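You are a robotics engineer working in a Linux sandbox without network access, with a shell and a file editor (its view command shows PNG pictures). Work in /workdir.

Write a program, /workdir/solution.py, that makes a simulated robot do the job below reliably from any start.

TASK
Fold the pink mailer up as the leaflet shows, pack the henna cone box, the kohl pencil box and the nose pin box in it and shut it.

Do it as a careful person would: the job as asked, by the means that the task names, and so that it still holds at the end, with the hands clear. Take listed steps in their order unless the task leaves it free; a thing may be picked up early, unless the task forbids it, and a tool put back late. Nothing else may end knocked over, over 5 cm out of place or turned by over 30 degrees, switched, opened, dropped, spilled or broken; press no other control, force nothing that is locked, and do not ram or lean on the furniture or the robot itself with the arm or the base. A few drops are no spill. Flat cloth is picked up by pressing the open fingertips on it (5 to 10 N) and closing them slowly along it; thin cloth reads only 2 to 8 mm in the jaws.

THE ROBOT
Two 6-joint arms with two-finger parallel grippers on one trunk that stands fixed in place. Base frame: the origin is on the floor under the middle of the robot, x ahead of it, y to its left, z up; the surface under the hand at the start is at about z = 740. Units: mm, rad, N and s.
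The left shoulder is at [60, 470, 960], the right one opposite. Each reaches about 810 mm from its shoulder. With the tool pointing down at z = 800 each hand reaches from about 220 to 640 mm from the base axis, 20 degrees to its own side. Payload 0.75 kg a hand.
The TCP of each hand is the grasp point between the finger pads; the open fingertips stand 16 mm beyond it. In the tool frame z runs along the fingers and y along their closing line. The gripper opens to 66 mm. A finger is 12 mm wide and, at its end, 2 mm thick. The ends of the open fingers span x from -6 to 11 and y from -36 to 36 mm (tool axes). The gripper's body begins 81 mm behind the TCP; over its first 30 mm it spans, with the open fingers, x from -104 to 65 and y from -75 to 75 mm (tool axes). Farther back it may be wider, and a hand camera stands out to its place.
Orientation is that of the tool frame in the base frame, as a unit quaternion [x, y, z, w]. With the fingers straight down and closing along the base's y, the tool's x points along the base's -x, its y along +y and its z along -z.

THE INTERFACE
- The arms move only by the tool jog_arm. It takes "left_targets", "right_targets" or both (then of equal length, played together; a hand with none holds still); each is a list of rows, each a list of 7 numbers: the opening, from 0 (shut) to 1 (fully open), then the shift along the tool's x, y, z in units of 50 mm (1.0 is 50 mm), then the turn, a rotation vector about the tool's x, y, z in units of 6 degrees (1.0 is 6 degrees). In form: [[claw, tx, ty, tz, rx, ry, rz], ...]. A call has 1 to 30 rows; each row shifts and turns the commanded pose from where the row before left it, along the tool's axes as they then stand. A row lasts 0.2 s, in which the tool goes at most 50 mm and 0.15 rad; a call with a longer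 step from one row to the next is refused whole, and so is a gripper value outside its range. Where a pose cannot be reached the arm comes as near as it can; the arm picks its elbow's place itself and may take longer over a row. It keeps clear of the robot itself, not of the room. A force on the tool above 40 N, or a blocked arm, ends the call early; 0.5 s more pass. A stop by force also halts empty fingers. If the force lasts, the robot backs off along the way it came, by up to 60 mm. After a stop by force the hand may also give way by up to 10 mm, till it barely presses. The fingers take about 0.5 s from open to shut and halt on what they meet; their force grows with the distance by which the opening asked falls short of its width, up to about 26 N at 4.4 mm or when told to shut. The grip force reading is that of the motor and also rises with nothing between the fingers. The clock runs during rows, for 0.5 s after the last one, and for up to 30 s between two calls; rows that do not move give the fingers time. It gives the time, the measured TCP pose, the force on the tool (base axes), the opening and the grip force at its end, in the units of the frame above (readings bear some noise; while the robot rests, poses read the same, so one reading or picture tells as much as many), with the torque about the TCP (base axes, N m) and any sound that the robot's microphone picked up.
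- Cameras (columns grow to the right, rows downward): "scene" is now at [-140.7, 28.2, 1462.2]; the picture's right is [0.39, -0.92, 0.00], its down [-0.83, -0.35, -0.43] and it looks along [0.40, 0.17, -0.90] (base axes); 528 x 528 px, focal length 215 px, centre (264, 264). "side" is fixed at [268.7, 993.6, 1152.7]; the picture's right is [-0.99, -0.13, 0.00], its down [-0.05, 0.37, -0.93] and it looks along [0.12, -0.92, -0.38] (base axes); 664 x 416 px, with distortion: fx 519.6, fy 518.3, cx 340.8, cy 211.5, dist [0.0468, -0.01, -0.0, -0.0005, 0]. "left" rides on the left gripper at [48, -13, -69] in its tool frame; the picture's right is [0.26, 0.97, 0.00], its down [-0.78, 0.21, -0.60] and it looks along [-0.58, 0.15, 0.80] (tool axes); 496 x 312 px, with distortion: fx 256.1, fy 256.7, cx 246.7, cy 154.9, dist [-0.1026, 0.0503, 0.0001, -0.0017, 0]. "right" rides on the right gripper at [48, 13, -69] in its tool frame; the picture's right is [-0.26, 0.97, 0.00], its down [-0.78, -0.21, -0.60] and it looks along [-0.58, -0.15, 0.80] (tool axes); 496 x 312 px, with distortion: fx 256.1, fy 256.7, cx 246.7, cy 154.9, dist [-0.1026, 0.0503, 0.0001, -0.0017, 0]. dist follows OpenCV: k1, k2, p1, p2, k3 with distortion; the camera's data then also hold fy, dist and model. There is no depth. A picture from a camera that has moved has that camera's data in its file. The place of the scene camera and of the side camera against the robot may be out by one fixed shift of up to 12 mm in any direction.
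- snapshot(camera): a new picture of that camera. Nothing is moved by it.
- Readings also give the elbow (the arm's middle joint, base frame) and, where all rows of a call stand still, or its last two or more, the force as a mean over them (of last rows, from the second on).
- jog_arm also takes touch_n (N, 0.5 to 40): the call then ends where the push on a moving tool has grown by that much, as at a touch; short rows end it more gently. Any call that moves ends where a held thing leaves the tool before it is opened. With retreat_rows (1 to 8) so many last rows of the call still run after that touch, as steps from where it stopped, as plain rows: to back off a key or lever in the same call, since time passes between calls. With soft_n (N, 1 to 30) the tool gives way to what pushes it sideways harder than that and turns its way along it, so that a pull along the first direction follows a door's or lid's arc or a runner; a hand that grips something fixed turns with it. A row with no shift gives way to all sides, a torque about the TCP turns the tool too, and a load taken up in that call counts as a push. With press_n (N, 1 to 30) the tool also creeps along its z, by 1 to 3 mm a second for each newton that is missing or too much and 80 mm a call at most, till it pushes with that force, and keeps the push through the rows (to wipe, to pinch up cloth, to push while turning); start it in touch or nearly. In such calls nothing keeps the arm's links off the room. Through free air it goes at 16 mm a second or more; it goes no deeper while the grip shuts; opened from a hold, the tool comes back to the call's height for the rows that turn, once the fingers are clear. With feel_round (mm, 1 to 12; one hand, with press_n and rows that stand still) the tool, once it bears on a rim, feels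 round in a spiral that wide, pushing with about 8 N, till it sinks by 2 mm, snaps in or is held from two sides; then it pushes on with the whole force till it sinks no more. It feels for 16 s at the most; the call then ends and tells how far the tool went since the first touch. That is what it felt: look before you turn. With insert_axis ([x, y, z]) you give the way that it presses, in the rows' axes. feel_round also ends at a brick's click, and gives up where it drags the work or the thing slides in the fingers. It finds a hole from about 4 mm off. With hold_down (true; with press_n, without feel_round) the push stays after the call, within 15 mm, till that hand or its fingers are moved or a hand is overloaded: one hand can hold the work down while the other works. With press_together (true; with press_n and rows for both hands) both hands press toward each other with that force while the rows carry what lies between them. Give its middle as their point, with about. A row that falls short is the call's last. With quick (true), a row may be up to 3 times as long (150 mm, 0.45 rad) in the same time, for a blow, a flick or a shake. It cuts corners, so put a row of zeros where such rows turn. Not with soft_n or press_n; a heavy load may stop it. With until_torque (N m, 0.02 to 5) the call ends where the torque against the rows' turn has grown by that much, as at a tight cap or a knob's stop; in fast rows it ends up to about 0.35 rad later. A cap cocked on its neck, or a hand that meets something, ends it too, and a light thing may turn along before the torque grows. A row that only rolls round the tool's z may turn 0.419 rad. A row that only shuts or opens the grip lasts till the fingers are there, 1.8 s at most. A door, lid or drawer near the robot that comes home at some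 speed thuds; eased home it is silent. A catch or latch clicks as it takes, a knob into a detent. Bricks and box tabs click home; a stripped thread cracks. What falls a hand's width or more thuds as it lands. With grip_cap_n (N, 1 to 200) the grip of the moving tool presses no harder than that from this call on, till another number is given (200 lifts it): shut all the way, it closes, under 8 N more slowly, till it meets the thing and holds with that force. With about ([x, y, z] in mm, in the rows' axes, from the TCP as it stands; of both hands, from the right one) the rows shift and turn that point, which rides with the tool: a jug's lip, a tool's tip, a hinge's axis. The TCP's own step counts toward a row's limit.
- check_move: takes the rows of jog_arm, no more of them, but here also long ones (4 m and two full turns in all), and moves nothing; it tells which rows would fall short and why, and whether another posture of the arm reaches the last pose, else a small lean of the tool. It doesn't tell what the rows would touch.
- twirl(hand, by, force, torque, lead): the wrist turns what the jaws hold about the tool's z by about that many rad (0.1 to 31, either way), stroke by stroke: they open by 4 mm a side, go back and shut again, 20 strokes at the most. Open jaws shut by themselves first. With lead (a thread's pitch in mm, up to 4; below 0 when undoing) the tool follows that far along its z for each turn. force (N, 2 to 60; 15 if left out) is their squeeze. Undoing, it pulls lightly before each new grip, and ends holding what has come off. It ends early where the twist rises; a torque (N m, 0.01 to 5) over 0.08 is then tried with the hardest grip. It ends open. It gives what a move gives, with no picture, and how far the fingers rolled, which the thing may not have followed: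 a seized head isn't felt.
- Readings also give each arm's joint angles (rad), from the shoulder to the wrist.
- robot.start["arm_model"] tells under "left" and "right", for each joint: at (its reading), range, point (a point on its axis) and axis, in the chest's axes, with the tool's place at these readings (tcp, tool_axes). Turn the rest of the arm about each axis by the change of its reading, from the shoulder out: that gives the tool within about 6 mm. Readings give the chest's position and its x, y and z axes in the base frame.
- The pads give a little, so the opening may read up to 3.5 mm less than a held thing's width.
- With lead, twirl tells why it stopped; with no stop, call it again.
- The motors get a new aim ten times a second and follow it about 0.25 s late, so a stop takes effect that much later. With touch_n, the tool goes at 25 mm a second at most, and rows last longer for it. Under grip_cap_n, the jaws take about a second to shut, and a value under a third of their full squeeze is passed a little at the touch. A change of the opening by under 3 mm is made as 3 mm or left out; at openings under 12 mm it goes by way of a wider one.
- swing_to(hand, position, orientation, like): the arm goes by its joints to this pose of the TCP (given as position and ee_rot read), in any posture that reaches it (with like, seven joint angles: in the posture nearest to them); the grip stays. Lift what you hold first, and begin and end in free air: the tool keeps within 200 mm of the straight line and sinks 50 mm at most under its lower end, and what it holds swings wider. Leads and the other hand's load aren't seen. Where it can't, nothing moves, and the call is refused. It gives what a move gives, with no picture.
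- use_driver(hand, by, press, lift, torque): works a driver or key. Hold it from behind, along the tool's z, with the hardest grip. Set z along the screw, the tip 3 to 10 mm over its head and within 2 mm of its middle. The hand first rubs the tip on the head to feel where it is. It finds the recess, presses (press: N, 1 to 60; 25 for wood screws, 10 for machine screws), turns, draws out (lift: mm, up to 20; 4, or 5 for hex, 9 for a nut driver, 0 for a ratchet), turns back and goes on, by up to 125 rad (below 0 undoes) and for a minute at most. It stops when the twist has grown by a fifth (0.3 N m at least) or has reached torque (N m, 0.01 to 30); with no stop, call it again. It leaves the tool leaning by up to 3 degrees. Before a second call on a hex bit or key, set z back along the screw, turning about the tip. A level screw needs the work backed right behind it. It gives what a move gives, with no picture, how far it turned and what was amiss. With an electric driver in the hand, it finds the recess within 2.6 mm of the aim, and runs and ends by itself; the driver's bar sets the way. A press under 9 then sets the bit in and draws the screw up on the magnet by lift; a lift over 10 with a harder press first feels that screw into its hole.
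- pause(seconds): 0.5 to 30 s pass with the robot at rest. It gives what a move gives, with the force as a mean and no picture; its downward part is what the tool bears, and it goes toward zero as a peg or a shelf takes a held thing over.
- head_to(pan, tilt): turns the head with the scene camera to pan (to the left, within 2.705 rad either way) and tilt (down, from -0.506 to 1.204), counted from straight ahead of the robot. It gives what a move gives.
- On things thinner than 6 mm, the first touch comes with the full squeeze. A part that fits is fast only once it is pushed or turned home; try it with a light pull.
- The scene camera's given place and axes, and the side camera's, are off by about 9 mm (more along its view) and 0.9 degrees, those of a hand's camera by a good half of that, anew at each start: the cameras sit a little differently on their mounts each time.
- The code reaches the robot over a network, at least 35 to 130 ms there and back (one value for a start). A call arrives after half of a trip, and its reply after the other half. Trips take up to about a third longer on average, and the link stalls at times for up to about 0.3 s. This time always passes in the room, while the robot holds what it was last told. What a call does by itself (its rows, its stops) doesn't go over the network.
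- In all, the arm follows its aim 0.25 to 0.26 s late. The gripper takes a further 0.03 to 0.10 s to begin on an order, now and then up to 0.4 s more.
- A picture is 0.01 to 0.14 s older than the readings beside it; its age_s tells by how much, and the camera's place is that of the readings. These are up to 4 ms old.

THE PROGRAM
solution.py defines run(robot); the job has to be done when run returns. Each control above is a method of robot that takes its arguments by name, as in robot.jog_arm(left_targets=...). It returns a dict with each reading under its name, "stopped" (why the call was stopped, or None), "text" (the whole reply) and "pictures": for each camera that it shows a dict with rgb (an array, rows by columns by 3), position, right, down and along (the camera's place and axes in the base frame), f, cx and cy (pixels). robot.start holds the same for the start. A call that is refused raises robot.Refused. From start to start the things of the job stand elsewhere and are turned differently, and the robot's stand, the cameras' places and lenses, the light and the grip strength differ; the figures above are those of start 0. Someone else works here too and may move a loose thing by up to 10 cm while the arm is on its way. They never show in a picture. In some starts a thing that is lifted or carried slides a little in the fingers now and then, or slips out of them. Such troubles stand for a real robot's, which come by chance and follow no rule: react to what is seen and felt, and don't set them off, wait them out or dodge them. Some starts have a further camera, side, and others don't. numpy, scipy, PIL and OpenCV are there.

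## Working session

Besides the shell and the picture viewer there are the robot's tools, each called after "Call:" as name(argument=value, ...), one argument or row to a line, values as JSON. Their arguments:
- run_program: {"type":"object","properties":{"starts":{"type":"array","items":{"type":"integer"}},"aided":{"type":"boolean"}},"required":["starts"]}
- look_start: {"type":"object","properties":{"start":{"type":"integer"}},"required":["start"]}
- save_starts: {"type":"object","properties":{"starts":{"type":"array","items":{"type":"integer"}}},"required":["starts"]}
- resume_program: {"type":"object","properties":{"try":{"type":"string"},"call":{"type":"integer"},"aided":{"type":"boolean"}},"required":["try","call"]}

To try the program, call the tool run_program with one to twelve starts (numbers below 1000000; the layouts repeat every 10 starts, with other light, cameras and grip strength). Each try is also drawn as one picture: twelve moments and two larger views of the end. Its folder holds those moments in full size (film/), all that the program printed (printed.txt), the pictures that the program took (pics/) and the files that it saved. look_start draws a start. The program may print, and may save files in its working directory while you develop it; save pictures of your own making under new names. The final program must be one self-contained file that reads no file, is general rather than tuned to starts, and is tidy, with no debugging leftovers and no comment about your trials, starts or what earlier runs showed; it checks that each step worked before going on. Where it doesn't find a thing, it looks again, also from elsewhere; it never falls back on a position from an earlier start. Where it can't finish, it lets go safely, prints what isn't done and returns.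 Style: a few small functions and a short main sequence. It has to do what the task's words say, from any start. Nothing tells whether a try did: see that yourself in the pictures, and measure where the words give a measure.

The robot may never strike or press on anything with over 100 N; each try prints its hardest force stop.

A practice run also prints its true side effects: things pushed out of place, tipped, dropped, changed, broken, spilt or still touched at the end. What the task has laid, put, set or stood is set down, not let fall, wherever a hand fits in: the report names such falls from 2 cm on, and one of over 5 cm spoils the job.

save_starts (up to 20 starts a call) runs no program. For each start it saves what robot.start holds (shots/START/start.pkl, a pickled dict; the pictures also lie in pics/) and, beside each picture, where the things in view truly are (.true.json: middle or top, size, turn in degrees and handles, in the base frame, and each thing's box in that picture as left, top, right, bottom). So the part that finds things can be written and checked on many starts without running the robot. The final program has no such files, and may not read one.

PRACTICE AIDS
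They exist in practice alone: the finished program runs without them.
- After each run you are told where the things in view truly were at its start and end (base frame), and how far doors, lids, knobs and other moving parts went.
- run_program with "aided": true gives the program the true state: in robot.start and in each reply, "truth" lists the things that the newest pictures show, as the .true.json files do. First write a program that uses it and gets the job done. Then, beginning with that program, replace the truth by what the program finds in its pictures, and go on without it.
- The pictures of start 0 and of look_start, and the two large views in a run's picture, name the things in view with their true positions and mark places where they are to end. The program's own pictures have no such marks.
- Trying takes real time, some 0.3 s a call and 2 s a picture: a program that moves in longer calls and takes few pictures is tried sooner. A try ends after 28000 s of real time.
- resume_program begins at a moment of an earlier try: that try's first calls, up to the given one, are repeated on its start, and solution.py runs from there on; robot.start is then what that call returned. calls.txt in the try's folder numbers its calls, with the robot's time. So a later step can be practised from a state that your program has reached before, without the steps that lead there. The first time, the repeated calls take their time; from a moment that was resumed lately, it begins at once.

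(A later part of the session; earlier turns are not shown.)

Call:
run_program(
  starts=[96,100,101,102,103,104,105,106,107,108,109,110],
  aided=false,
)

```text
start 96: the program ran to its end; ended at 2248 s after 1349 calls; force stops 0; side effects: none; picture: runs/102_start96/film.png
truly, at the start (base frame, mm): pink mailer middle [330.0, 42.0, 741.0], turned -94.0 degrees; henna cone box middle [614.0, 385.0, 749.0], turned -178.0 degrees; pink mailer inside top [334.0, 42.0, 743.0], turned -94.0 degrees; kohl pencil box middle [559.0, -178.0, 748.0], turned -93.0 degrees; nose pin box middle [668.0, -114.0, 749.0], turned 90.0 degrees; pink mailer right back ear middle [409.0, -83.0, 741.0], turned to 0.0 degrees (shut 90.0, open 0.0); pink mailer right wall top middle [320.0, -122.0, 741.0], turned to 0.0 degrees (shut 90.0, open 0.0); pink mailer right inner wall middle [317.0, -156.0, 741.0], turned to 0.0 degrees (shut 90.0, open 0.0); pink mailer right outer wall middle [322.0, -87.0, 741.0], turned to -0.0 degrees (shut 90.0, open 0.0); pink mailer right lid wing middle [498.0, -79.0, 741.0], turned to 0.0 degrees (shut 90.0, open 0.0); pink mailer left outer wall middle [339.0, 172.0, 741.0], turned to -0.0 degrees (shut 90.0, open 0.0); pink mailer left wall top middle [341.0, 207.0, 741.0], turned to 0.0 degrees (shut 90.0, open 0.0); pink mailer left front ear middle [252.0, 168.0, 741.0], turned to -0.0 degrees (shut 90.0, open 0.0); pink mailer back wall middle [418.0, 37.0, 741.0], turned to -0.0 degrees (shut 90.0, open 0.0); pink mailer left inner wall middle [343.0, 241.0, 741.0], turned to 0.0 degrees (shut 90.0, open 0.0); pink mailer right front ear middle [236.0, -72.0, 741.0], turned to -0.0 degrees (shut 90.0, open 0.0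)
truly, at the end (base frame, mm): pink mailer middle [366.0, 16.0, 741.0], turned -90.0 degrees; henna cone box middle [366.0, 12.0, 752.0], turned -90.0 degrees; pink mailer inside top [370.0, 16.0, 743.0], turned -90.0 degrees; kohl pencil box middle [363.0, 13.0, 769.0], turned -88.0 degrees; nose pin box middle [363.0, 13.0, 786.0], turned -88.0 degrees; pink mailer left wall top middle [367.0, 111.0, 804.0], turned to 90.9 degrees (shut 90.0, open 0.0); pink mailer right wall top middle [366.0, -79.0, 804.0], turned to 90.7 degrees (shut 90.0, open 0.0); scrap tray middle [423.0, -320.0, 751.0], turned -90.0 degrees; pink mailer left outer wall middle [367.0, 115.0, 773.0], turned to 89.6 degrees (shut 90.0, open 0.0); pink mailer right outer wall middle [366.0, -83.0, 773.0], turned to 89.6 degrees (shut 90.0, open 0.0); pink mailer left front ear middle [335.0, 111.0, 772.0], turned to 89.5 degrees (shut 90.0, open 0.0); pink mailer right front ear middle [334.0, -79.0, 772.0], turned to 89.5 degrees (shut 90.0, open 0.0); pink mailer left lid wing middle [368.0, 103.0, 779.0], turned to 90.3 degrees (shut 90.0, open 0.0); pink mailer left inner wall middle [367.0, 107.0, 773.0], turned to 88.5 degrees (shut 90.0, open 0.0); pink mailer right lid wing middle [367.0, -71.0, 779.0], turned to 90.7 degrees (shut 90.0, open 0.0); pink mailer right inner wall middle [366.0, -75.0, 773.0], turned to 88.6 degrees (shut 90.0, open 0.0)
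truly, parts that move: pink mailer right back ear turns from 90 (shut) to 0 (open) degrees: 0 at the start, 0 to 154.2 on the way, 89.5 at the end; pink mailer right wall top turns from 90 (shut) to 0 (open) degrees: 0 at the start, -3.1 to 94.9 on the way, 90.7 at the end; pink mailer right inner wall turns from 90 (shut) to 0 (open) degrees: 0 at the start, 0 to 139 on the way, 88.6 at the end; pink mailer right outer wall turns from 90 (shut) to 0 (open) degrees: -0 at the start, -0 to 90.5 on the way, 89.6 at the end; pink mailer right lid wing turns from 90 (shut) to 0 (open) degrees: 0 at the start, -1.2 to 157.2 on the way, 90.7 at the end; pink mailer left outer wall turns from 90 (shut) to 0 (open) degrees: -0 at the start, -0 to 91.6 on the way, 89.6 at the end; pink mailer left wall top turns from 90 (shut) to 0 (open) degrees: 0 at the start, -3.2 to 94.1 on the way, 90.9 at the end; pink mailer left front ear turns from 90 (shut) to 0 (open) degrees: -0 at the start, -13.9 to 145.3 on the way, 89.5 at the end
The mailer is folded, packed and shut.

start 100: the program ran to its end; ended at 1977 s after 1109 calls; force stops 0; side effects: none; picture: runs/102_start100/film.png
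truly, at the start (base frame, mm): pink mailer middle [354.0, 168.0, 741.0], turned -71.0 degrees; henna cone box middle [319.0, 473.0, 749.0], turned 151.0 degrees; pink mailer inside top [357.0, 169.0, 743.0], turned -71.0 degrees; kohl pencil box middle [429.0, -138.0, 748.0], turned -61.0 degrees; nose pin box middle [543.0, -104.0, 749.0], turned -55.0 degrees; pink mailer left lid wing middle [484.0, 328.0, 741.0], turned to 0.0 degrees (shut 90.0, open 0.0); pink mailer left back ear middle [397.0, 309.0, 741.0], turned to 0.0 degrees (shut 90.0, open 0.0); pink mailer right front ear middle [310.0, 27.0, 741.0], turned to -0.0 degrees (shut 90.0, open 0.0); pink mailer left wall top middle [301.0, 324.0, 741.0], turned to 0.0 degrees (shut 90.0, open 0.0); pink mailer lid middle [519.0, 224.0, 741.0], turned to -0.0 degrees (shut 90.0, open 0.0); pink mailer left outer wall middle [312.0, 291.0, 741.0], turned to -0.0 degrees (shut 90.0, open 0.0); pink mailer left inner wall middle [290.0, 357.0, 741.0], turned to 0.0 degrees (shut 90.0, open 0.0); pink mailer back wall middle [437.0, 196.0, 741.0], turned to -0.0 degrees (shut 90.0, open 0.0); pink mailer tuck flap middle [597.0, 250.0, 741.0], turned to -0.0 degrees (shut 90.0, open 0.0); pink mailer right wall top middle [406.0, 12.0, 741.0], turned to 0.0 degrees (shut 90.0, open 0.0); pink mailer right outer wall middle [395.0, 45.0, 741.0], turned to -0.0 degrees (shut 90.0, open 0.0)
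truly, at the end (base frame, mm): pink mailer middle [361.0, 22.0, 741.0], turned -89.0 degrees; henna cone box middle [360.0, 23.0, 752.0], turned 91.0 degrees; pink mailer inside top [365.0, 23.0, 743.0], turned -89.0 degrees; kohl pencil box middle [360.0, 21.0, 769.0], turned -89.0 degrees; nose pin box middle [359.0, 22.0, 786.0], turned 90.0 degrees; pink mailer left wall top middle [360.0, 118.0, 804.0], turned to 91.2 degrees (shut 90.0, open 0.0); scrap tray middle [373.0, -320.0, 751.0], turned -90.0 degrees; pink mailer right wall top middle [362.0, -73.0, 804.0], turned to 92.9 degrees (shut 90.0, open 0.0); pink mailer left outer wall middle [360.0, 121.0, 773.0], turned to 89.6 degrees (shut 90.0, open 0.0); pink mailer left front ear middle [328.0, 117.0, 772.0], turned to 89.5 degrees (shut 90.0, open 0.0); pink mailer left lid wing middle [361.0, 110.0, 779.0], turned to 90.0 degrees (shut 90.0, open 0.0); pink mailer left inner wall middle [360.0, 114.0, 773.0], turned to 88.2 degrees (shut 90.0, open 0.0); pink mailer right outer wall middle [362.0, -76.0, 773.0], turned to 89.6 degrees (shut 90.0, open 0.0); pink mailer right front ear middle [330.0, -73.0, 772.0], turned to 89.5 degrees (shut 90.0, open 0.0); pink mailer left back ear middle [390.0, 118.0, 771.0], turned to 89.5 degrees (shut 90.0, open 0.0); pink mailer right lid wing middle [363.0, -64.0, 779.0], turned to 90.3 degrees (shut 90.0, open 0.0)
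truly, parts that move: pink mailer left lid wing turns from 90 (shut) to 0 (open) degrees: 0 at the start, 0 to 155.9 on the way, 90 at the end; pink mailer left back ear turns from 90 (shut) to 0 (open) degrees: 0 at the start, 0 to 156.7 on the way, 89.5 at the end; pink mailer right front ear turns from 90 (shut) to 0 (open) degrees: -0 at the start, -14.8 to 142.2 on the way, 89.5 at the end; pink mailer left wall top turns from 90 (shut) to 0 (open) degrees: 0 at the start, -1.9 to 94.2 on the way, 91.2 at the end; pink mailer lid turns from 90 (shut) to 0 (open) degrees: -0 at the start, -94.5 to 91.3 on the way, 91.3 at the end; pink mailer left outer wall turns from 90 (shut) to 0 (open) degrees: -0 at the start, -0 to 93 on the way, 89.6 at the end; pink mailer left inner wall turns from 90 (shut) to 0 (open) degrees: 0 at the start, 0 to 135.7 on the way, 88.2 at the end; pink mailer back wall turns from 90 (shut) to 0 (open) degrees: -0 at the start, -0 to 91.2 on the way, 91.1 at the end
The mailer is folded, packed and shut.

start 101: the program ran to its end; ended at 1911 s after 1126 calls; force stops 0; side effects: none; picture: runs/102_start101/film.png
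truly, at the start (base frame, mm): pink mailer middle [309.0, 73.0, 741.0], turned -54.0 degrees; henna cone box middle [596.0, 389.0, 749.0], turned 56.0 degrees; pink mailer inside top [313.0, 75.0, 743.0], turned -54.0 degrees; kohl pencil box middle [447.0, -253.0, 748.0], turned 32.0 degrees; nose pin box middle [592.0, -83.0, 749.0], turned -147.0 degrees; pink mailer left back ear middle [308.0, 221.0, 741.0], turned to 0.0 degrees (shut 90.0, open 0.0); pink mailer left lid wing middle [385.0, 265.0, 741.0], turned to 0.0 degrees (shut 90.0, open 0.0); pink mailer back wall middle [381.0, 125.0, 741.0], turned to -0.0 degrees (shut 90.0, open 0.0); pink mailer lid middle [450.0, 176.0, 741.0], turned to -0.0 degrees (shut 90.0, open 0.0); pink mailer left outer wall middle [233.0, 177.0, 741.0], turned to -0.0 degrees (shut 90.0, open 0.0); pink mailer right front ear middle [310.0, -75.0, 741.0], turned to -0.0 degrees (shut 90.0, open 0.0); pink mailer left wall top middle [212.0, 206.0, 741.0], turned to 0.0 degrees (shut 90.0, open 0.0); pink mailer tuck flap middle [517.0, 225.0, 741.0], turned to -0.0 degrees (shut 90.0, open 0.0); pink mailer left inner wall middle [192.0, 233.0, 741.0], turned to 0.0 degrees (shut 90.0, open 0.0); pink mailer right wall top middle [407.0, -60.0, 741.0], turned to 0.0 degrees (shut 90.0, open 0.0); pink mailer right inner wall middle [427.0, -88.0, 741.0], turned to 0.0 degrees (shut 90.0, open 0.0)
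truly, at the end (base frame, mm): pink mailer middle [357.0, 18.0, 741.0], turned -89.0 degrees; henna cone box middle [356.0, 19.0, 752.0], turned 90.0 degrees; pink mailer inside top [361.0, 18.0, 743.0], turned -89.0 degrees; kohl pencil box middle [355.0, 15.0, 769.0], turned 90.0 degrees; nose pin box middle [356.0, 15.0, 786.0], turned -89.0 degrees; pink mailer right wall top middle [358.0, -77.0, 804.0], turned to 90.7 degrees (shut 90.0, open 0.0); pink mailer left wall top middle [357.0, 113.0, 804.0], turned to 91.0 degrees (shut 90.0, open 0.0); pink mailer right outer wall middle [358.0, -81.0, 773.0], turned to 89.6 degrees (shut 90.0, open 0.0); pink mailer left outer wall middle [357.0, 117.0, 773.0], turned to 89.6 degrees (shut 90.0, open 0.0); pink mailer right front ear middle [326.0, -77.0, 772.0], turned to 89.5 degrees (shut 90.0, open 0.0); pink mailer left front ear middle [325.0, 113.0, 772.0], turned to 89.5 degrees (shut 90.0, open 0.0); pink mailer right lid wing middle [359.0, -69.0, 779.0], turned to 90.1 degrees (shut 90.0, open 0.0); pink mailer left lid wing middle [358.0, 105.0, 779.0], turned to 90.6 degrees (shut 90.0, open 0.0); pink mailer right inner wall middle [358.0, -73.0, 773.0], turned to 88.7 degrees (shut 90.0, open 0.0); pink mailer left inner wall middle [357.0, 109.0, 773.0], turned to 88.3 degrees (shut 90.0, open 0.0); pink mailer right back ear middle [389.0, -77.0, 771.0], turned to 89.5 degrees (shut 90.0, open 0.0)
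truly, parts that move: pink mailer left back ear turns from 90 (shut) to 0 (open) degrees: 0 at the start, 0 to 158.5 on the way, 89.5 at the end; pink mailer left lid wing turns from 90 (shut) to 0 (open) degrees: 0 at the start, 0 to 157.4 on the way, 90.6 at the end; pink mailer back wall turns from 90 (shut) to 0 (open) degrees: -0 at the start, -0 to 91.2 on the way, 91.1 at the end; pink mailer lid turns from 90 (shut) to 0 (open) degrees: -0 at the start, -100 to 91.3 on the way, 91.2 at the end; pink mailer left outer wall turns from 90 (shut) to 0 (open) degrees: -0 at the start, -0 to 94.5 on the way, 89.6 at the end; pink mailer right front ear turns from 90 (shut) to 0 (open) degrees: -0 at the start, -14.8 to 144.2 on the way, 89.5 at the end; pink mailer left wall top turns from 90 (shut) to 0 (open) degrees: 0 at the start, -3.9 to 94.1 on the way, 91 at the end; pink mailer tuck flap turns from 90 (shut) to 0 (open) degrees: -0 at the start, -0 to 112.5 on the way, 88.4 at the end
The mailer is folded, packed and shut.

start 102: the program ran to its end; ended at 1985 s after 1148 calls; force stops 1, the hardest at 43 N; side effects: none; picture: runs/102_start102/film.png
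truly, at the start (base frame, mm): pink mailer middle [353.0, 43.0, 741.0], turned -121.0 degrees; henna cone box middle [608.0, 468.0, 749.0], turned -180.0 degrees; pink mailer inside top [356.0, 41.0, 743.0], turned -121.0 degrees; kohl pencil box middle [442.0, -181.0, 751.0], turned 23.0 degrees; nose pin box middle [610.0, -107.0, 751.0], turned -59.0 degrees; pink mailer right back ear middle [366.0, -105.0, 741.0], turned to -0.0 degrees (shut 90.0, open 0.0); pink mailer right lid wing middle [447.0, -141.0, 741.0], turned to -0.0 degrees (shut 90.0, open 0.0); pink mailer right outer wall middle [287.0, -69.0, 741.0], turned to -0.0 degrees (shut 90.0, open 0.0); pink mailer right wall top middle [269.0, -99.0, 741.0], turned to -0.0 degrees (shut 90.0, open 0.0); pink mailer back wall middle [429.0, -2.0, 741.0], turned to -0.0 degrees (shut 90.0, open 0.0); pink mailer lid middle [503.0, -46.0, 741.0], turned to -0.0 degrees (shut 90.0, open 0.0); pink mailer right inner wall middle [251.0, -129.0, 741.0], turned to -0.0 degrees (shut 90.0, open 0.0); scrap tray middle [423.0, -320.0, 751.0], turned -90.0 degrees; pink mailer tuck flap middle [574.0, -88.0, 741.0], turned to -0.0 degrees (shut 90.0, open 0.0); pink mailer right front ear middle [217.0, -16.0, 741.0], turned to -0.0 degrees (shut 90.0, open 0.0); pierced copper dome middle [543.0, -350.0, 769.0], turned 90.0 degrees
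truly, at the end (base frame, mm): pink mailer middle [349.0, 21.0, 741.0], turned -89.0 degrees; henna cone box middle [348.0, 19.0, 752.0], turned 89.0 degrees; pink mailer inside top [353.0, 21.0, 743.0], turned -89.0 degrees; kohl pencil box middle [345.0, 15.0, 769.0], turned 90.0 degrees; nose pin box middle [348.0, 24.0, 786.0], turned -89.0 degrees; pink mailer left wall top middle [348.0, 116.0, 804.0], turned to 90.9 degrees (shut 90.0, open 0.0); pink mailer right wall top middle [350.0, -75.0, 804.0], turned to 93.5 degrees (shut 90.0, open 0.0); scrap tray middle [424.0, -320.0, 751.0], turned -90.0 degrees; pink mailer left outer wall middle [348.0, 119.0, 773.0], turned to 89.6 degrees (shut 90.0, open 0.0); pink mailer left lid wing middle [349.0, 107.0, 779.0], turned to 91.2 degrees (shut 90.0, open 0.0); pink mailer left front ear middle [317.0, 115.0, 772.0], turned to 89.5 degrees (shut 90.0, open 0.0); pink mailer left inner wall middle [349.0, 112.0, 773.0], turned to 88.5 degrees (shut 90.0, open 0.0); pink mailer left back ear middle [379.0, 116.0, 771.0], turned to 89.5 degrees (shut 90.0, open 0.0); pink mailer right outer wall middle [350.0, -78.0, 773.0], turned to 89.6 degrees (shut 90.0, open 0.0); pink mailer right front ear middle [318.0, -75.0, 772.0], turned to 89.5 degrees (shut 90.0, open 0.0); pink mailer right lid wing middle [351.0, -66.0, 779.0], turned to 91.2 degrees (shut 90.0, open 0.0)
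truly, parts that move: pink mailer right back ear turns from 90 (shut) to 0 (open) degrees: -0 at the start, -0 to 155.8 on the way, 89.5 at the end; pink mailer right lid wing turns from 90 (shut) to 0 (open) degrees: -0 at the start, -0.4 to 157.4 on the way, 91.2 at the end; pink mailer right outer wall turns from 90 (shut) to 0 (open) degrees: -0 at the start, -0 to 90.5 on the way, 89.6 at the end; pink mailer right wall top turns from 90 (shut) to 0 (open) degrees: -0 at the start, -1 to 95 on the way, 93.5 at the end; pink mailer back wall turns from 90 (shut) to 0 (open) degrees: -0 at the start, -0 to 91.2 on the way, 91.2 at the end; pink mailer lid turns from 90 (shut) to 0 (open) degrees: -0 at the start, -92.8 to 91.2 on the way, 91.2 at the end; pink mailer right inner wall turns from 90 (shut) to 0 (open) degrees: -0 at the start, -0 to 137.2 on the way, 85.8 at the end; pink mailer tuck flap turns from 90 (shut) to 0 (open) degrees: -0 at the start, -0 to 112.9 on the way, 88.4 at the end
The mailer is folded, packed and shut.

start 103: the program ran to its end; ended at 1949 s after 1153 calls; force stops 0; side effects: henna cone box was let fall 2 cm into its place; picture: runs/102_start103/film.png
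truly, at the start (base frame, mm): pink mailer middle [340.0, -124.0, 741.0], turned -73.0 degrees; henna cone box middle [592.0, 347.0, 749.0], turned 103.0 degrees; pink mailer inside top [344.0, -123.0, 743.0], turned -73.0 degrees; kohl pencil box middle [602.0, -350.0, 748.0], turned -88.0 degrees; nose pin box middle [503.0, -296.0, 749.0], turned 0.0 degrees; pink mailer left wall top middle [290.0, 33.0, 741.0], turned to 0.0 degrees (shut 90.0, open 0.0); pink mailer left inner wall middle [280.0, 66.0, 741.0], turned to 0.0 degrees (shut 90.0, open 0.0); pink mailer left outer wall middle [301.0, 0.0, 741.0], turned to -0.0 degrees (shut 90.0, open 0.0); pink mailer left front ear middle [221.0, -36.0, 741.0], turned to -0.0 degrees (shut 90.0, open 0.0); pink mailer left back ear middle [386.0, 16.0, 741.0], turned to 0.0 degrees (shut 90.0, open 0.0); pink mailer right front ear middle [293.0, -264.0, 741.0], turned to -0.0 degrees (shut 90.0, open 0.0); pink mailer right outer wall middle [379.0, -248.0, 741.0], turned to -0.0 degrees (shut 90.0, open 0.0); pink mailer right wall top middle [389.0, -281.0, 741.0], turned to 0.0 degrees (shut 90.0, open 0.0); pink mailer right inner wall middle [400.0, -314.0, 741.0], turned to 0.0 degrees (shut 90.0, open 0.0); pink mailer front wall middle [256.0, -150.0, 741.0], turned to 0.0 degrees (shut 90.0, open 0.0); pink mailer right back ear middle [459.0, -212.0, 741.0], turned to 0.0 degrees (shut 90.0, open 0.0)
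truly, at the end (base frame, mm): pink mailer middle [359.0, 14.0, 741.0], turned -90.0 degrees; henna cone box middle [353.0, 26.0, 762.0], turned -91.0 degrees; pink mailer inside top [363.0, 14.0, 743.0], turned -90.0 degrees; kohl pencil box middle [345.0, 10.0, 790.0], turned -90.0 degrees; nose pin box middle [349.0, 11.0, 809.0], turned 90.0 degrees; pink mailer right wall top middle [358.0, -81.0, 804.0], turned to 94.4 degrees (shut 90.0, open 0.0); pink mailer left wall top middle [359.0, 110.0, 804.0], turned to 91.1 degrees (shut 90.0, open 0.0); pink mailer right lid wing middle [355.0, -72.0, 795.0], turned to 90.2 degrees (shut 90.0, open 0.0); pink mailer left lid wing middle [356.0, 101.0, 795.0], turned to 90.9 degrees (shut 90.0, open 0.0); pink mailer right outer wall middle [358.0, -84.0, 773.0], turned to 89.6 degrees (shut 90.0, open 0.0); pink mailer right front ear middle [326.0, -81.0, 772.0], turned to 89.5 degrees (shut 90.0, open 0.0); pink mailer left outer wall middle [359.0, 113.0, 773.0], turned to 89.6 degrees (shut 90.0, open 0.0); pink mailer left front ear middle [327.0, 110.0, 772.0], turned to 89.5 degrees (shut 90.0, open 0.0); pink mailer right inner wall middle [358.0, -77.0, 773.0], turned to 85.0 degrees (shut 90.0, open 0.0); pink mailer left inner wall middle [359.0, 106.0, 773.0], turned to 88.3 degrees (shut 90.0, open 0.0); pink mailer right back ear middle [389.0, -81.0, 772.0], turned to 89.5 degrees (shut 90.0, open 0.0)
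truly, parts that move: pink mailer left wall top turns from 90 (shut) to 0 (open) degrees: 0 at the start, -3.2 to 94 on the way, 91.1 at the end; pink mailer left inner wall turns from 90 (shut) to 0 (open) degrees: 0 at the start, 0 to 136.5 on the way, 88.3 at the end; pink mailer left outer wall turns from 90 (shut) to 0 (open) degrees: -0 at the start, -0 to 92.1 on the way, 89.6 at the end; pink mailer left front ear turns from 90 (shut) to 0 (open) degrees: -0 at the start, -13.9 to 146.5 on the way, 89.5 at the end; pink mailer left back ear turns from 90 (shut) to 0 (open) degrees: 0 at the start, 0 to 153.9 on the way, 89.5 at the end; pink mailer right front ear turns from 90 (shut) to 0 (open) degrees: -0 at the start, -13.9 to 141.4 on the way, 89.5 at the end; pink mailer right outer wall turns from 90 (shut) to 0 (open) degrees: -0 at the start, -0 to 90.5 on the way, 89.6 at the end; pink mailer right wall top turns from 90 (shut) to 0 (open) degrees: 0 at the start, -3.4 to 95 on the way, 94.4 at the end
The left hand lets go to try again: the lid does not go home
The mailer is folded, packed and shut.

start 104: the program ran to its end; ended at 1919 s after 1097 calls; force stops 0; side effects: none; picture: runs/102_start104/film.png
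truly, at the start (base frame, mm): pink mailer middle [342.0, 54.0, 741.0], turned -75.0 degrees; henna cone box middle [564.0, 334.0, 749.0], turned -67.0 degrees; pink mailer inside top [345.0, 55.0, 743.0], turned -75.0 degrees; kohl pencil box middle [605.0, -302.0, 748.0], turned -153.0 degrees; nose pin box middle [474.0, -277.0, 749.0], turned -56.0 degrees; pink mailer right inner wall middle [392.0, -138.0, 741.0], turned to 0.0 degrees (shut 90.0, open 0.0); pink mailer right wall top middle [383.0, -105.0, 741.0], turned to 0.0 degrees (shut 90.0, open 0.0); pink mailer right outer wall middle [374.0, -72.0, 741.0], turned to -0.0 degrees (shut 90.0, open 0.0); pink mailer right front ear middle [288.0, -84.0, 741.0], turned to -0.0 degrees (shut 90.0, open 0.0); pink mailer right back ear middle [456.0, -40.0, 741.0], turned to 0.0 degrees (shut 90.0, open 0.0); pink mailer left outer wall middle [309.0, 180.0, 741.0], turned to -0.0 degrees (shut 90.0, open 0.0); pink mailer left wall top middle [300.0, 214.0, 741.0], turned to 0.0 degrees (shut 90.0, open 0.0); pink mailer left back ear middle [395.0, 192.0, 741.0], turned to 0.0 degrees (shut 90.0, open 0.0); pink mailer left front ear middle [227.0, 149.0, 741.0], turned to -0.0 degrees (shut 90.0, open 0.0); pink mailer left inner wall middle [291.0, 247.0, 741.0], turned to 0.0 degrees (shut 90.0, open 0.0); pink mailer back wall middle [427.0, 76.0, 741.0], turned to -0.0 degrees (shut 90.0, open 0.0)
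truly, at the end (base frame, mm): pink mailer middle [372.0, 19.0, 741.0], turned -91.0 degrees; henna cone box middle [371.0, 15.0, 752.0], turned 90.0 degrees; pink mailer inside top [376.0, 19.0, 743.0], turned -91.0 degrees; kohl pencil box middle [374.0, 19.0, 769.0], turned -91.0 degrees; nose pin box middle [372.0, 17.0, 786.0], turned -91.0 degrees; pink mailer left wall top middle [373.0, 115.0, 804.0], turned to 90.9 degrees (shut 90.0, open 0.0); pink mailer right wall top middle [370.0, -76.0, 804.0], turned to 92.7 degrees (shut 90.0, open 0.0); pink mailer left outer wall middle [373.0, 118.0, 773.0], turned to 89.6 degrees (shut 90.0, open 0.0); pink mailer left front ear middle [341.0, 115.0, 772.0], turned to 89.5 degrees (shut 90.0, open 0.0); pink mailer left lid wing middle [374.0, 106.0, 779.0], turned to 89.8 degrees (shut 90.0, open 0.0); pink mailer left inner wall middle [373.0, 111.0, 773.0], turned to 88.4 degrees (shut 90.0, open 0.0); pink mailer right outer wall middle [370.0, -79.0, 773.0], turned to 89.6 degrees (shut 90.0, open 0.0); pink mailer left back ear middle [404.0, 114.0, 771.0], turned to 89.5 degrees (shut 90.0, open 0.0); pink mailer right front ear middle [338.0, -75.0, 772.0], turned to 89.5 degrees (shut 90.0, open 0.0); pink mailer right lid wing middle [371.0, -67.0, 779.0], turned to 91.1 degrees (shut 90.0, open 0.0); pink mailer right inner wall middle [370.0, -72.0, 773.0], turned to 86.6 degrees (shut 90.0, open 0.0)
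truly, parts that move: pink mailer right inner wall turns from 90 (shut) to 0 (open) degrees: 0 at the start, 0 to 139.3 on the way, 86.6 at the end; pink mailer right wall top turns from 90 (shut) to 0 (open) degrees: 0 at the start, -2.7 to 95 on the way, 92.7 at the end; pink mailer right outer wall turns from 90 (shut) to 0 (open) degrees: -0 at the start, -0 to 90.5 on the way, 89.6 at the end; pink mailer right front ear turns from 90 (shut) to 0 (open) degrees: -0 at the start, -14.2 to 147.8 on the way, 89.5 at the end; pink mailer right back ear turns from 90 (shut) to 0 (open) degrees: 0 at the start, 0 to 156.6 on the way, 89.5 at the end; pink mailer left outer wall turns from 90 (shut) to 0 (open) degrees: -0 at the start, -0 to 94.6 on the way, 89.6 at the end; pink mailer left wall top turns from 90 (shut) to 0 (open) degrees: 0 at the start, -3.7 to 94 on the way, 90.9 at the end; pink mailer left back ear turns from 90 (shut) to 0 (open) degrees: 0 at the start, 0 to 155.2 on the way, 89.5 at the end
The mailer is folded, packed and shut.

start 105: the program ran to its end; ended at 2043 s after 1178 calls; force stops 0; side effects: none; picture: runs/102_start105/film.png
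truly, at the start (base frame, mm): pink mailer middle [317.0, 130.0, 741.0], turned -60.0 degrees; henna cone box middle [349.0, 485.0, 749.0], turned 52.0 degrees; pink mailer inside top [320.0, 132.0, 743.0], turned -60.0 degrees; kohl pencil box middle [323.0, -151.0, 748.0], turned 146.0 degrees; nose pin box middle [515.0, -154.0, 749.0], turned -10.0 degrees; pink mailer right front ear middle [302.0, -17.0, 741.0], turned to -0.0 degrees (shut 90.0, open 0.0); pink mailer right wall top middle [399.0, -13.0, 741.0], turned to 0.0 degrees (shut 90.0, open 0.0); pink mailer right inner wall middle [416.0, -43.0, 741.0], turned to 0.0 degrees (shut 90.0, open 0.0); pink mailer right outer wall middle [382.0, 17.0, 741.0], turned to -0.0 degrees (shut 90.0, open 0.0); pink mailer right back ear middle [452.0, 69.0, 741.0], turned to 0.0 degrees (shut 90.0, open 0.0); pink mailer left lid wing middle [414.0, 312.0, 741.0], turned to 0.0 degrees (shut 90.0, open 0.0); pink mailer left back ear middle [332.0, 277.0, 741.0], turned to 0.0 degrees (shut 90.0, open 0.0); pink mailer front wall middle [241.0, 86.0, 741.0], turned to 0.0 degrees (shut 90.0, open 0.0); pink mailer back wall middle [393.0, 174.0, 741.0], turned to -0.0 degrees (shut 90.0, open 0.0); pink mailer lid middle [468.0, 217.0, 741.0], turned to -0.0 degrees (shut 90.0, open 0.0); pink mailer left outer wall middle [252.0, 243.0, 741.0], turned to -0.0 degrees (shut 90.0, open 0.0)
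truly, at the end (base frame, mm): pink mailer middle [373.0, 16.0, 741.0], turned -91.0 degrees; henna cone box middle [369.0, 18.0, 752.0], turned 89.0 degrees; pink mailer inside top [377.0, 16.0, 743.0], turned -91.0 degrees; kohl pencil box middle [374.0, 13.0, 769.0], turned -90.0 degrees; nose pin box middle [371.0, 10.0, 786.0], turned -90.0 degrees; scrap tray middle [373.0, -320.0, 751.0], turned -90.0 degrees; pink mailer left wall top middle [374.0, 112.0, 804.0], turned to 91.0 degrees (shut 90.0, open 0.0); pink mailer right wall top middle [372.0, -79.0, 804.0], turned to 92.9 degrees (shut 90.0, open 0.0); pink mailer left front ear middle [342.0, 112.0, 772.0], turned to 89.5 degrees (shut 90.0, open 0.0); pink mailer left outer wall middle [374.0, 115.0, 773.0], turned to 89.6 degrees (shut 90.0, open 0.0); pink mailer left lid wing middle [375.0, 103.0, 779.0], turned to 90.0 degrees (shut 90.0, open 0.0); pink mailer right outer wall middle [372.0, -82.0, 773.0], turned to 89.6 degrees (shut 90.0, open 0.0); pink mailer right front ear middle [340.0, -78.0, 772.0], turned to 89.5 degrees (shut 90.0, open 0.0); pink mailer left inner wall middle [374.0, 108.0, 773.0], turned to 88.3 degrees (shut 90.0, open 0.0); pink mailer right lid wing middle [373.0, -70.0, 779.0], turned to 90.1 degrees (shut 90.0, open 0.0); pink mailer right inner wall middle [372.0, -75.0, 773.0], turned to 86.4 degrees (shut 90.0, open 0.0)
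truly, parts that move: pink mailer right front ear turns from 90 (shut) to 0 (open) degrees: -0 at the start, -13.5 to 142.1 on the way, 89.5 at the end; pink mailer right wall top turns from 90 (shut) to 0 (open) degrees: 0 at the start, -3.2 to 94.9 on the way, 92.9 at the end; pink mailer right inner wall turns from 90 (shut) to 0 (open) degrees: 0 at the start, 0 to 138.8 on the way, 86.4 at the end; pink mailer right outer wall turns from 90 (shut) to 0 (open) degrees: -0 at the start, -0 to 90.5 on the way, 89.6 at the end; pink mailer right back ear turns from 90 (shut) to 0 (open) degrees: 0 at the start, 0 to 152.1 on the way, 89.5 at the end; pink mailer left lid wing turns from 90 (shut) to 0 (open) degrees: 0 at the start, 0 to 156 on the way, 90 at the end; pink mailer left back ear turns from 90 (shut) to 0 (open) degrees: 0 at the start, 0 to 155.7 on the way, 89.5 at the end; pink mailer front wall turns from 90 (shut) to 0 (open) degrees: 0 at the start, 0 to 141.5 on the way, 89.2 at the end
The mailer is folded, packed and shut.

start 106: the program ran to its end; ended at 1938 s after 1119 calls; force stops 0; side effects: none; picture: runs/102_start106/film.png
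truly, at the start (base frame, mm): pink mailer middle [330.0, 43.0, 741.0], turned -94.0 degrees; henna cone box middle [613.0, 385.0, 749.0], turned -178.0 degrees; pink mailer inside top [334.0, 42.0, 743.0], turned -94.0 degrees; kohl pencil box middle [559.0, -178.0, 748.0], turned -93.0 degrees; nose pin box middle [668.0, -114.0, 749.0], turned 90.0 degrees; spares block middle [423.0, -765.0, 748.0], turned -90.0 degrees; steel incense dish middle [543.0, -650.0, 747.0], turned 90.0 degrees; pink mailer left outer wall middle [339.0, 172.0, 741.0], turned to -0.0 degrees (shut 90.0, open 0.0); pink mailer left wall top middle [341.0, 207.0, 741.0], turned to 0.0 degrees (shut 90.0, open 0.0); pink mailer left front ear middle [251.0, 168.0, 741.0], turned to -0.0 degrees (shut 90.0, open 0.0); pink mailer left inner wall middle [343.0, 241.0, 741.0], turned to 0.0 degrees (shut 90.0, open 0.0); incense burner middle [423.0, -550.0, 771.0], turned -90.0 degrees; pink mailer left back ear middle [424.0, 157.0, 741.0], turned to 0.0 degrees (shut 90.0, open 0.0); pink mailer front wall middle [243.0, 48.0, 741.0], turned to -0.0 degrees (shut 90.0, open 0.0); pink mailer back wall middle [418.0, 37.0, 741.0], turned to -0.0 degrees (shut 90.0, open 0.0); pink mailer left lid wing middle [512.0, 141.0, 741.0], turned to 0.0 degrees (shut 90.0, open 0.0)
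truly, at the end (base frame, mm): pink mailer middle [373.0, 19.0, 741.0], turned -90.0 degrees; henna cone box middle [374.0, 19.0, 752.0], turned -91.0 degrees; pink mailer inside top [377.0, 19.0, 743.0], turned -90.0 degrees; kohl pencil box middle [370.0, 23.0, 769.0], turned -90.0 degrees; nose pin box middle [371.0, 21.0, 786.0], turned -89.0 degrees; pink mailer left wall top middle [373.0, 114.0, 804.0], turned to 91.4 degrees (shut 90.0, open 0.0); pink mailer right wall top middle [373.0, -76.0, 804.0], turned to 93.5 degrees (shut 90.0, open 0.0); scrap tray middle [423.0, -320.0, 751.0], turned -90.0 degrees; pink mailer right outer wall middle [373.0, -79.0, 773.0], turned to 89.6 degrees (shut 90.0, open 0.0); pink mailer left outer wall middle [373.0, 118.0, 773.0], turned to 89.6 degrees (shut 90.0, open 0.0); pink mailer right front ear middle [341.0, -76.0, 772.0], turned to 89.5 degrees (shut 90.0, open 0.0); pink mailer left front ear middle [341.0, 114.0, 772.0], turned to 89.5 degrees (shut 90.0, open 0.0); pink mailer left lid wing middle [374.0, 106.0, 779.0], turned to 89.7 degrees (shut 90.0, open 0.0); pink mailer right lid wing middle [374.0, -68.0, 779.0], turned to 89.8 degrees (shut 90.0, open 0.0); pink mailer left inner wall middle [373.0, 111.0, 773.0], turned to 88.0 degrees (shut 90.0, open 0.0); pink mailer right inner wall middle [373.0, -72.0, 773.0], turned to 85.8 degrees (shut 90.0, open 0.0)
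truly, parts that move: pink mailer left outer wall turns from 90 (shut) to 0 (open) degrees: -0 at the start, -0 to 91.7 on the way, 89.6 at the end; pink mailer left wall top turns from 90 (shut) to 0 (open) degrees: 0 at the start, -4 to 94.4 on the way, 91.4 at the end; pink mailer left front ear turns from 90 (shut) to 0 (open) degrees: -0 at the start, -13.6 to 140.5 on the way, 89.5 at the end; pink mailer left inner wall turns from 90 (shut) to 0 (open) degrees: 0 at the start, 0 to 139.4 on the way, 88 at the end; pink mailer left back ear turns from 90 (shut) to 0 (open) degrees: 0 at the start, 0 to 156.5 on the way, 89.5 at the end; pink mailer front wall turns from 90 (shut) to 0 (open) degrees: -0 at the start, -0 to 141.5 on the way, 89.2 at the end; pink mailer back wall turns from 90 (shut) to 0 (open) degrees: -0 at the start, -0 to 91.2 on the way, 91.2 at the end; pink mailer left lid wing turns from 90 (shut) to 0 (open) degrees: 0 at the start, -0.1 to 156 on the way, 89.7 at the end
The mailer is folded, packed and shut.

start 107: the program ran to its end; ended at 1909 s after 1146 calls; force stops 0; side effects: none; picture: runs/102_start107/film.png
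truly, at the start (base frame, mm): pink mailer middle [291.0, 118.0, 741.0], turned -97.0 degrees; henna cone box middle [363.0, 471.0, 749.0], turned -127.0 degrees; pink mailer inside top [295.0, 117.0, 743.0], turned -97.0 degrees; kohl pencil box middle [346.0, -159.0, 748.0], turned -115.0 degrees; nose pin box middle [580.0, -183.0, 749.0], turned -66.0 degrees; pink mailer right back ear middle [363.0, -12.0, 741.0], turned to 0.0 degrees (shut 90.0, open 0.0); pink mailer right outer wall middle [275.0, -11.0, 741.0], turned to -0.0 degrees (shut 90.0, open 0.0); pink mailer right wall top middle [271.0, -46.0, 741.0], turned to 0.0 degrees (shut 90.0, open 0.0); pink mailer right inner wall middle [267.0, -80.0, 741.0], turned to 0.0 degrees (shut 90.0, open 0.0); pink mailer right lid wing middle [451.0, -13.0, 741.0], turned to 0.0 degrees (shut 90.0, open 0.0); pink mailer back wall middle [379.0, 107.0, 741.0], turned to -0.0 degrees (shut 90.0, open 0.0); pink mailer right front ear middle [191.0, 9.0, 741.0], turned to -0.0 degrees (shut 90.0, open 0.0); pink mailer lid middle [464.0, 96.0, 741.0], turned to -0.0 degrees (shut 90.0, open 0.0); pink mailer left inner wall middle [315.0, 315.0, 741.0], turned to 0.0 degrees (shut 90.0, open 0.0); pink mailer front wall middle [204.0, 128.0, 741.0], turned to 0.0 degrees (shut 90.0, open 0.0); pink mailer left back ear middle [392.0, 226.0, 741.0], turned to 0.0 degrees (shut 90.0, open 0.0)
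truly, at the end (base frame, mm): pink mailer middle [358.0, 16.0, 741.0], turned -90.0 degrees; henna cone box middle [356.0, 17.0, 752.0], turned 88.0 degrees; pink mailer inside top [362.0, 16.0, 743.0], turned -90.0 degrees; kohl pencil box middle [357.0, 13.0, 769.0], turned -89.0 degrees; nose pin box middle [355.0, 17.0, 786.0], turned -89.0 degrees; pink mailer left wall top middle [357.0, 112.0, 804.0], turned to 91.0 degrees (shut 90.0, open 0.0); scrap tray middle [373.0, -320.0, 751.0], turned -90.0 degrees; pink mailer right wall top middle [358.0, -79.0, 804.0], turned to 92.8 degrees (shut 90.0, open 0.0); pink mailer left outer wall middle [357.0, 115.0, 773.0], turned to 89.6 degrees (shut 90.0, open 0.0); pink mailer right outer wall middle [358.0, -82.0, 773.0], turned to 89.6 degrees (shut 90.0, open 0.0); pink mailer left front ear middle [325.0, 111.0, 772.0], turned to 89.5 degrees (shut 90.0, open 0.0); pink mailer left lid wing middle [358.0, 103.0, 779.0], turned to 91.7 degrees (shut 90.0, open 0.0); pink mailer right front ear middle [326.0, -79.0, 772.0], turned to 89.5 degrees (shut 90.0, open 0.0); pink mailer left inner wall middle [357.0, 108.0, 773.0], turned to 88.4 degrees (shut 90.0, open 0.0); pink mailer right lid wing middle [359.0, -71.0, 779.0], turned to 89.3 degrees (shut 90.0, open 0.0); pink mailer right inner wall middle [358.0, -75.0, 773.0], turned to 86.5 degrees (shut 90.0, open 0.0)
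truly, parts that move: pink mailer right back ear turns from 90 (shut) to 0 (open) degrees: 0 at the start, 0 to 158 on the way, 89.5 at the end; pink mailer right outer wall turns from 90 (shut) to 0 (open) degrees: -0 at the start, -0 to 90.5 on the way, 89.6 at the end; pink mailer right wall top turns from 90 (shut) to 0 (open) degrees: 0 at the start, -3.3 to 95 on the way, 92.8 at the end; pink mailer right inner wall turns from 90 (shut) to 0 (open) degrees: 0 at the start, 0 to 138 on the way, 86.5 at the end; pink mailer right lid wing turns from 90 (shut) to 0 (open) degrees: 0 at the start, -0.5 to 156.3 on the way, 89.3 at the end; pink mailer back wall turns from 90 (shut) to 0 (open) degrees: -0 at the start, -0 to 91.2 on the way, 91.2 at the end; pink mailer right front ear turns from 90 (shut) to 0 (open) degrees: -0 at the start, -14.7 to 143.8 on the way, 89.5 at the end; pink mailer lid turns from 90 (shut) to 0 (open) degrees: -0 at the start, -97.3 to 91.2 on the way, 91.2 at the end
The mailer is folded, packed and shut.

start 108: the program ran to its end; ended at 1911 s after 1100 calls; force stops 1, the hardest at 43 N; side effects: none; picture: runs/102_start108/film.png
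truly, at the start (base frame, mm): pink mailer middle [354.0, 17.0, 741.0], turned -116.0 degrees; henna cone box middle [606.0, 277.0, 749.0], turned -106.0 degrees; pink mailer inside top [358.0, 15.0, 743.0], turned -116.0 degrees; kohl pencil box middle [584.0, -280.0, 748.0], turned -86.0 degrees; nose pin box middle [356.0, -233.0, 749.0], turned -170.0 degrees; pink mailer front wall middle [275.0, 56.0, 741.0], turned to 0.0 degrees (shut 90.0, open 0.0); pink mailer left front ear middle [329.0, 163.0, 741.0], turned to -0.0 degrees (shut 90.0, open 0.0); pink mailer left outer wall middle [412.0, 134.0, 741.0], turned to -0.0 degrees (shut 90.0, open 0.0); pink mailer left wall top middle [427.0, 165.0, 741.0], turned to 0.0 degrees (shut 90.0, open 0.0); pink mailer right back ear middle [379.0, -129.0, 741.0], turned to 0.0 degrees (shut 90.0, open 0.0); pink mailer left back ear middle [485.0, 86.0, 741.0], turned to 0.0 degrees (shut 90.0, open 0.0); pink mailer back wall middle [433.0, -22.0, 741.0], turned to -0.0 degrees (shut 90.0, open 0.0); pink mailer left inner wall middle [442.0, 196.0, 741.0], turned to 0.0 degrees (shut 90.0, open 0.0); pink mailer right inner wall middle [266.0, -162.0, 741.0], turned to 0.0 degrees (shut 90.0, open 0.0); pink mailer right wall top middle [281.0, -131.0, 741.0], turned to 0.0 degrees (shut 90.0, open 0.0); pink mailer right lid wing middle [462.0, -159.0, 741.0], turned to 0.0 degrees (shut 90.0, open 0.0)
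truly, at the end (base frame, mm): pink mailer middle [365.0, 16.0, 742.0], turned -91.0 degrees; henna cone box middle [360.0, 13.0, 752.0], turned -91.0 degrees; pink mailer inside top [369.0, 16.0, 743.0], turned -91.0 degrees; kohl pencil box middle [365.0, 12.0, 769.0], turned -91.0 degrees; nose pin box middle [365.0, 14.0, 786.0], turned 89.0 degrees; pink mailer right wall top middle [364.0, -79.0, 804.0], turned to 94.9 degrees (shut 90.0, open 0.0); pink mailer left wall top middle [367.0, 111.0, 804.0], turned to 91.5 degrees (shut 90.0, open 0.0); pink mailer right outer wall middle [364.0, -83.0, 773.0], turned to 89.6 degrees (shut 90.0, open 0.0); pink mailer right front ear middle [332.0, -79.0, 772.0], turned to 89.5 degrees (shut 90.0, open 0.0); pink mailer left outer wall middle [367.0, 114.0, 773.0], turned to 89.6 degrees (shut 90.0, open 0.0); pink mailer left front ear middle [335.0, 111.0, 772.0], turned to 89.5 degrees (shut 90.0, open 0.0); pink mailer right lid wing middle [365.0, -71.0, 779.0], turned to 90.0 degrees (shut 90.0, open 0.0); pink mailer right inner wall middle [364.0, -76.0, 773.0], turned to 85.4 degrees (shut 90.0, open 0.0); pink mailer left lid wing middle [367.0, 102.0, 779.0], turned to 90.7 degrees (shut 90.0, open 0.0); pink mailer left inner wall middle [367.0, 107.0, 773.0], turned to 87.8 degrees (shut 90.0, open 0.0); pink mailer right back ear middle [395.0, -80.0, 771.0], turned to 89.5 degrees (shut 90.0, open 0.0)
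truly, parts that move: pink mailer front wall turns from 90 (shut) to 0 (open) degrees: 0 at the start, 0 to 143.6 on the way, 89.2 at the end; pink mailer left front ear turns from 90 (shut) to 0 (open) degrees: -0 at the start, -19.5 to 147.1 on the way, 89.5 at the end; pink mailer left outer wall turns from 90 (shut) to 0 (open) degrees: -0 at the start, -0 to 95.8 on the way, 89.6 at the end; pink mailer left wall top turns from 90 (shut) to 0 (open) degrees: 0 at the start, -3.1 to 94.2 on the way, 91.5 at the end; pink mailer right back ear turns from 90 (shut) to 0 (open) degrees: 0 at the start, 0 to 155.8 on the way, 89.5 at the end; pink mailer left back ear turns from 90 (shut) to 0 (open) degrees: 0 at the start, 0 to 155.3 on the way, 89.5 at the end; pink mailer back wall turns from 90 (shut) to 0 (open) degrees: -0 at the start, -0 to 91.2 on the way, 91.1 at the end; pink mailer left inner wall turns from 90 (shut) to 0 (open) degrees: 0 at the start, 0 to 138.4 on the way, 87.8 at the end
The mailer is folded, packed and shut.

start 109: the program ran to its end; ended at 2077 s after 1186 calls; force stops 0; side effects: none; picture: runs/102_start109/film.png
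truly, at the start (base frame, mm): pink mailer middle [297.0, 85.0, 741.0], turned -77.0 degrees; henna cone box middle [440.0, 471.0, 749.0], turned -11.0 degrees; pink mailer inside top [301.0, 86.0, 743.0], turned -77.0 degrees; kohl pencil box middle [581.0, -69.0, 748.0], turned 104.0 degrees; nose pin box middle [451.0, -139.0, 749.0], turned -161.0 degrees; pink mailer left lid wing middle [444.0, 231.0, 741.0], turned to 0.0 degrees (shut 90.0, open 0.0); pink mailer left back ear middle [355.0, 221.0, 741.0], turned to 0.0 degrees (shut 90.0, open 0.0); pink mailer lid middle [468.0, 123.0, 741.0], turned to -0.0 degrees (shut 90.0, open 0.0); pink mailer left wall top middle [261.0, 246.0, 741.0], turned to 0.0 degrees (shut 90.0, open 0.0); pink mailer left outer wall middle [269.0, 212.0, 741.0], turned to -0.0 degrees (shut 90.0, open 0.0); pink mailer left inner wall middle [253.0, 279.0, 741.0], turned to 0.0 degrees (shut 90.0, open 0.0); pink mailer back wall middle [383.0, 104.0, 741.0], turned to -0.0 degrees (shut 90.0, open 0.0); pink mailer tuck flap middle [548.0, 142.0, 741.0], turned to -0.0 degrees (shut 90.0, open 0.0); pink mailer right outer wall middle [326.0, -42.0, 741.0], turned to -0.0 degrees (shut 90.0, open 0.0); pink mailer right front ear middle [239.0, -51.0, 741.0], turned to -0.0 degrees (shut 90.0, open 0.0); pink mailer right wall top middle [334.0, -76.0, 741.0], turned to 0.0 degrees (shut 90.0, open 0.0)
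truly, at the end (base frame, mm): pink mailer middle [365.0, 18.0, 741.0], turned -90.0 degrees; henna cone box middle [362.0, 22.0, 752.0], turned 90.0 degrees; pink mailer inside top [369.0, 18.0, 743.0], turned -90.0 degrees; kohl pencil box middle [366.0, 16.0, 769.0], turned 91.0 degrees; nose pin box middle [365.0, 17.0, 786.0], turned -90.0 degrees; pink mailer left wall top middle [365.0, 114.0, 804.0], turned to 90.9 degrees (shut 90.0, open 0.0); scrap tray middle [375.0, -320.0, 751.0], turned -90.0 degrees; pink mailer right wall top middle [366.0, -77.0, 804.0], turned to 92.3 degrees (shut 90.0, open 0.0); pink mailer left outer wall middle [365.0, 117.0, 773.0], turned to 89.6 degrees (shut 90.0, open 0.0); pink mailer left front ear middle [333.0, 113.0, 772.0], turned to 89.5 degrees (shut 90.0, open 0.0); pink mailer left lid wing middle [366.0, 105.0, 779.0], turned to 90.6 degrees (shut 90.0, open 0.0); pink mailer left inner wall middle [365.0, 110.0, 773.0], turned to 88.5 degrees (shut 90.0, open 0.0); pink mailer right outer wall middle [366.0, -80.0, 773.0], turned to 89.6 degrees (shut 90.0, open 0.0); pink mailer right front ear middle [334.0, -77.0, 772.0], turned to 89.5 degrees (shut 90.0, open 0.0); pink mailer right lid wing middle [367.0, -69.0, 779.0], turned to 89.1 degrees (shut 90.0, open 0.0); pink mailer left back ear middle [396.0, 114.0, 771.0], turned to 89.5 degrees (shut 90.0, open 0.0)
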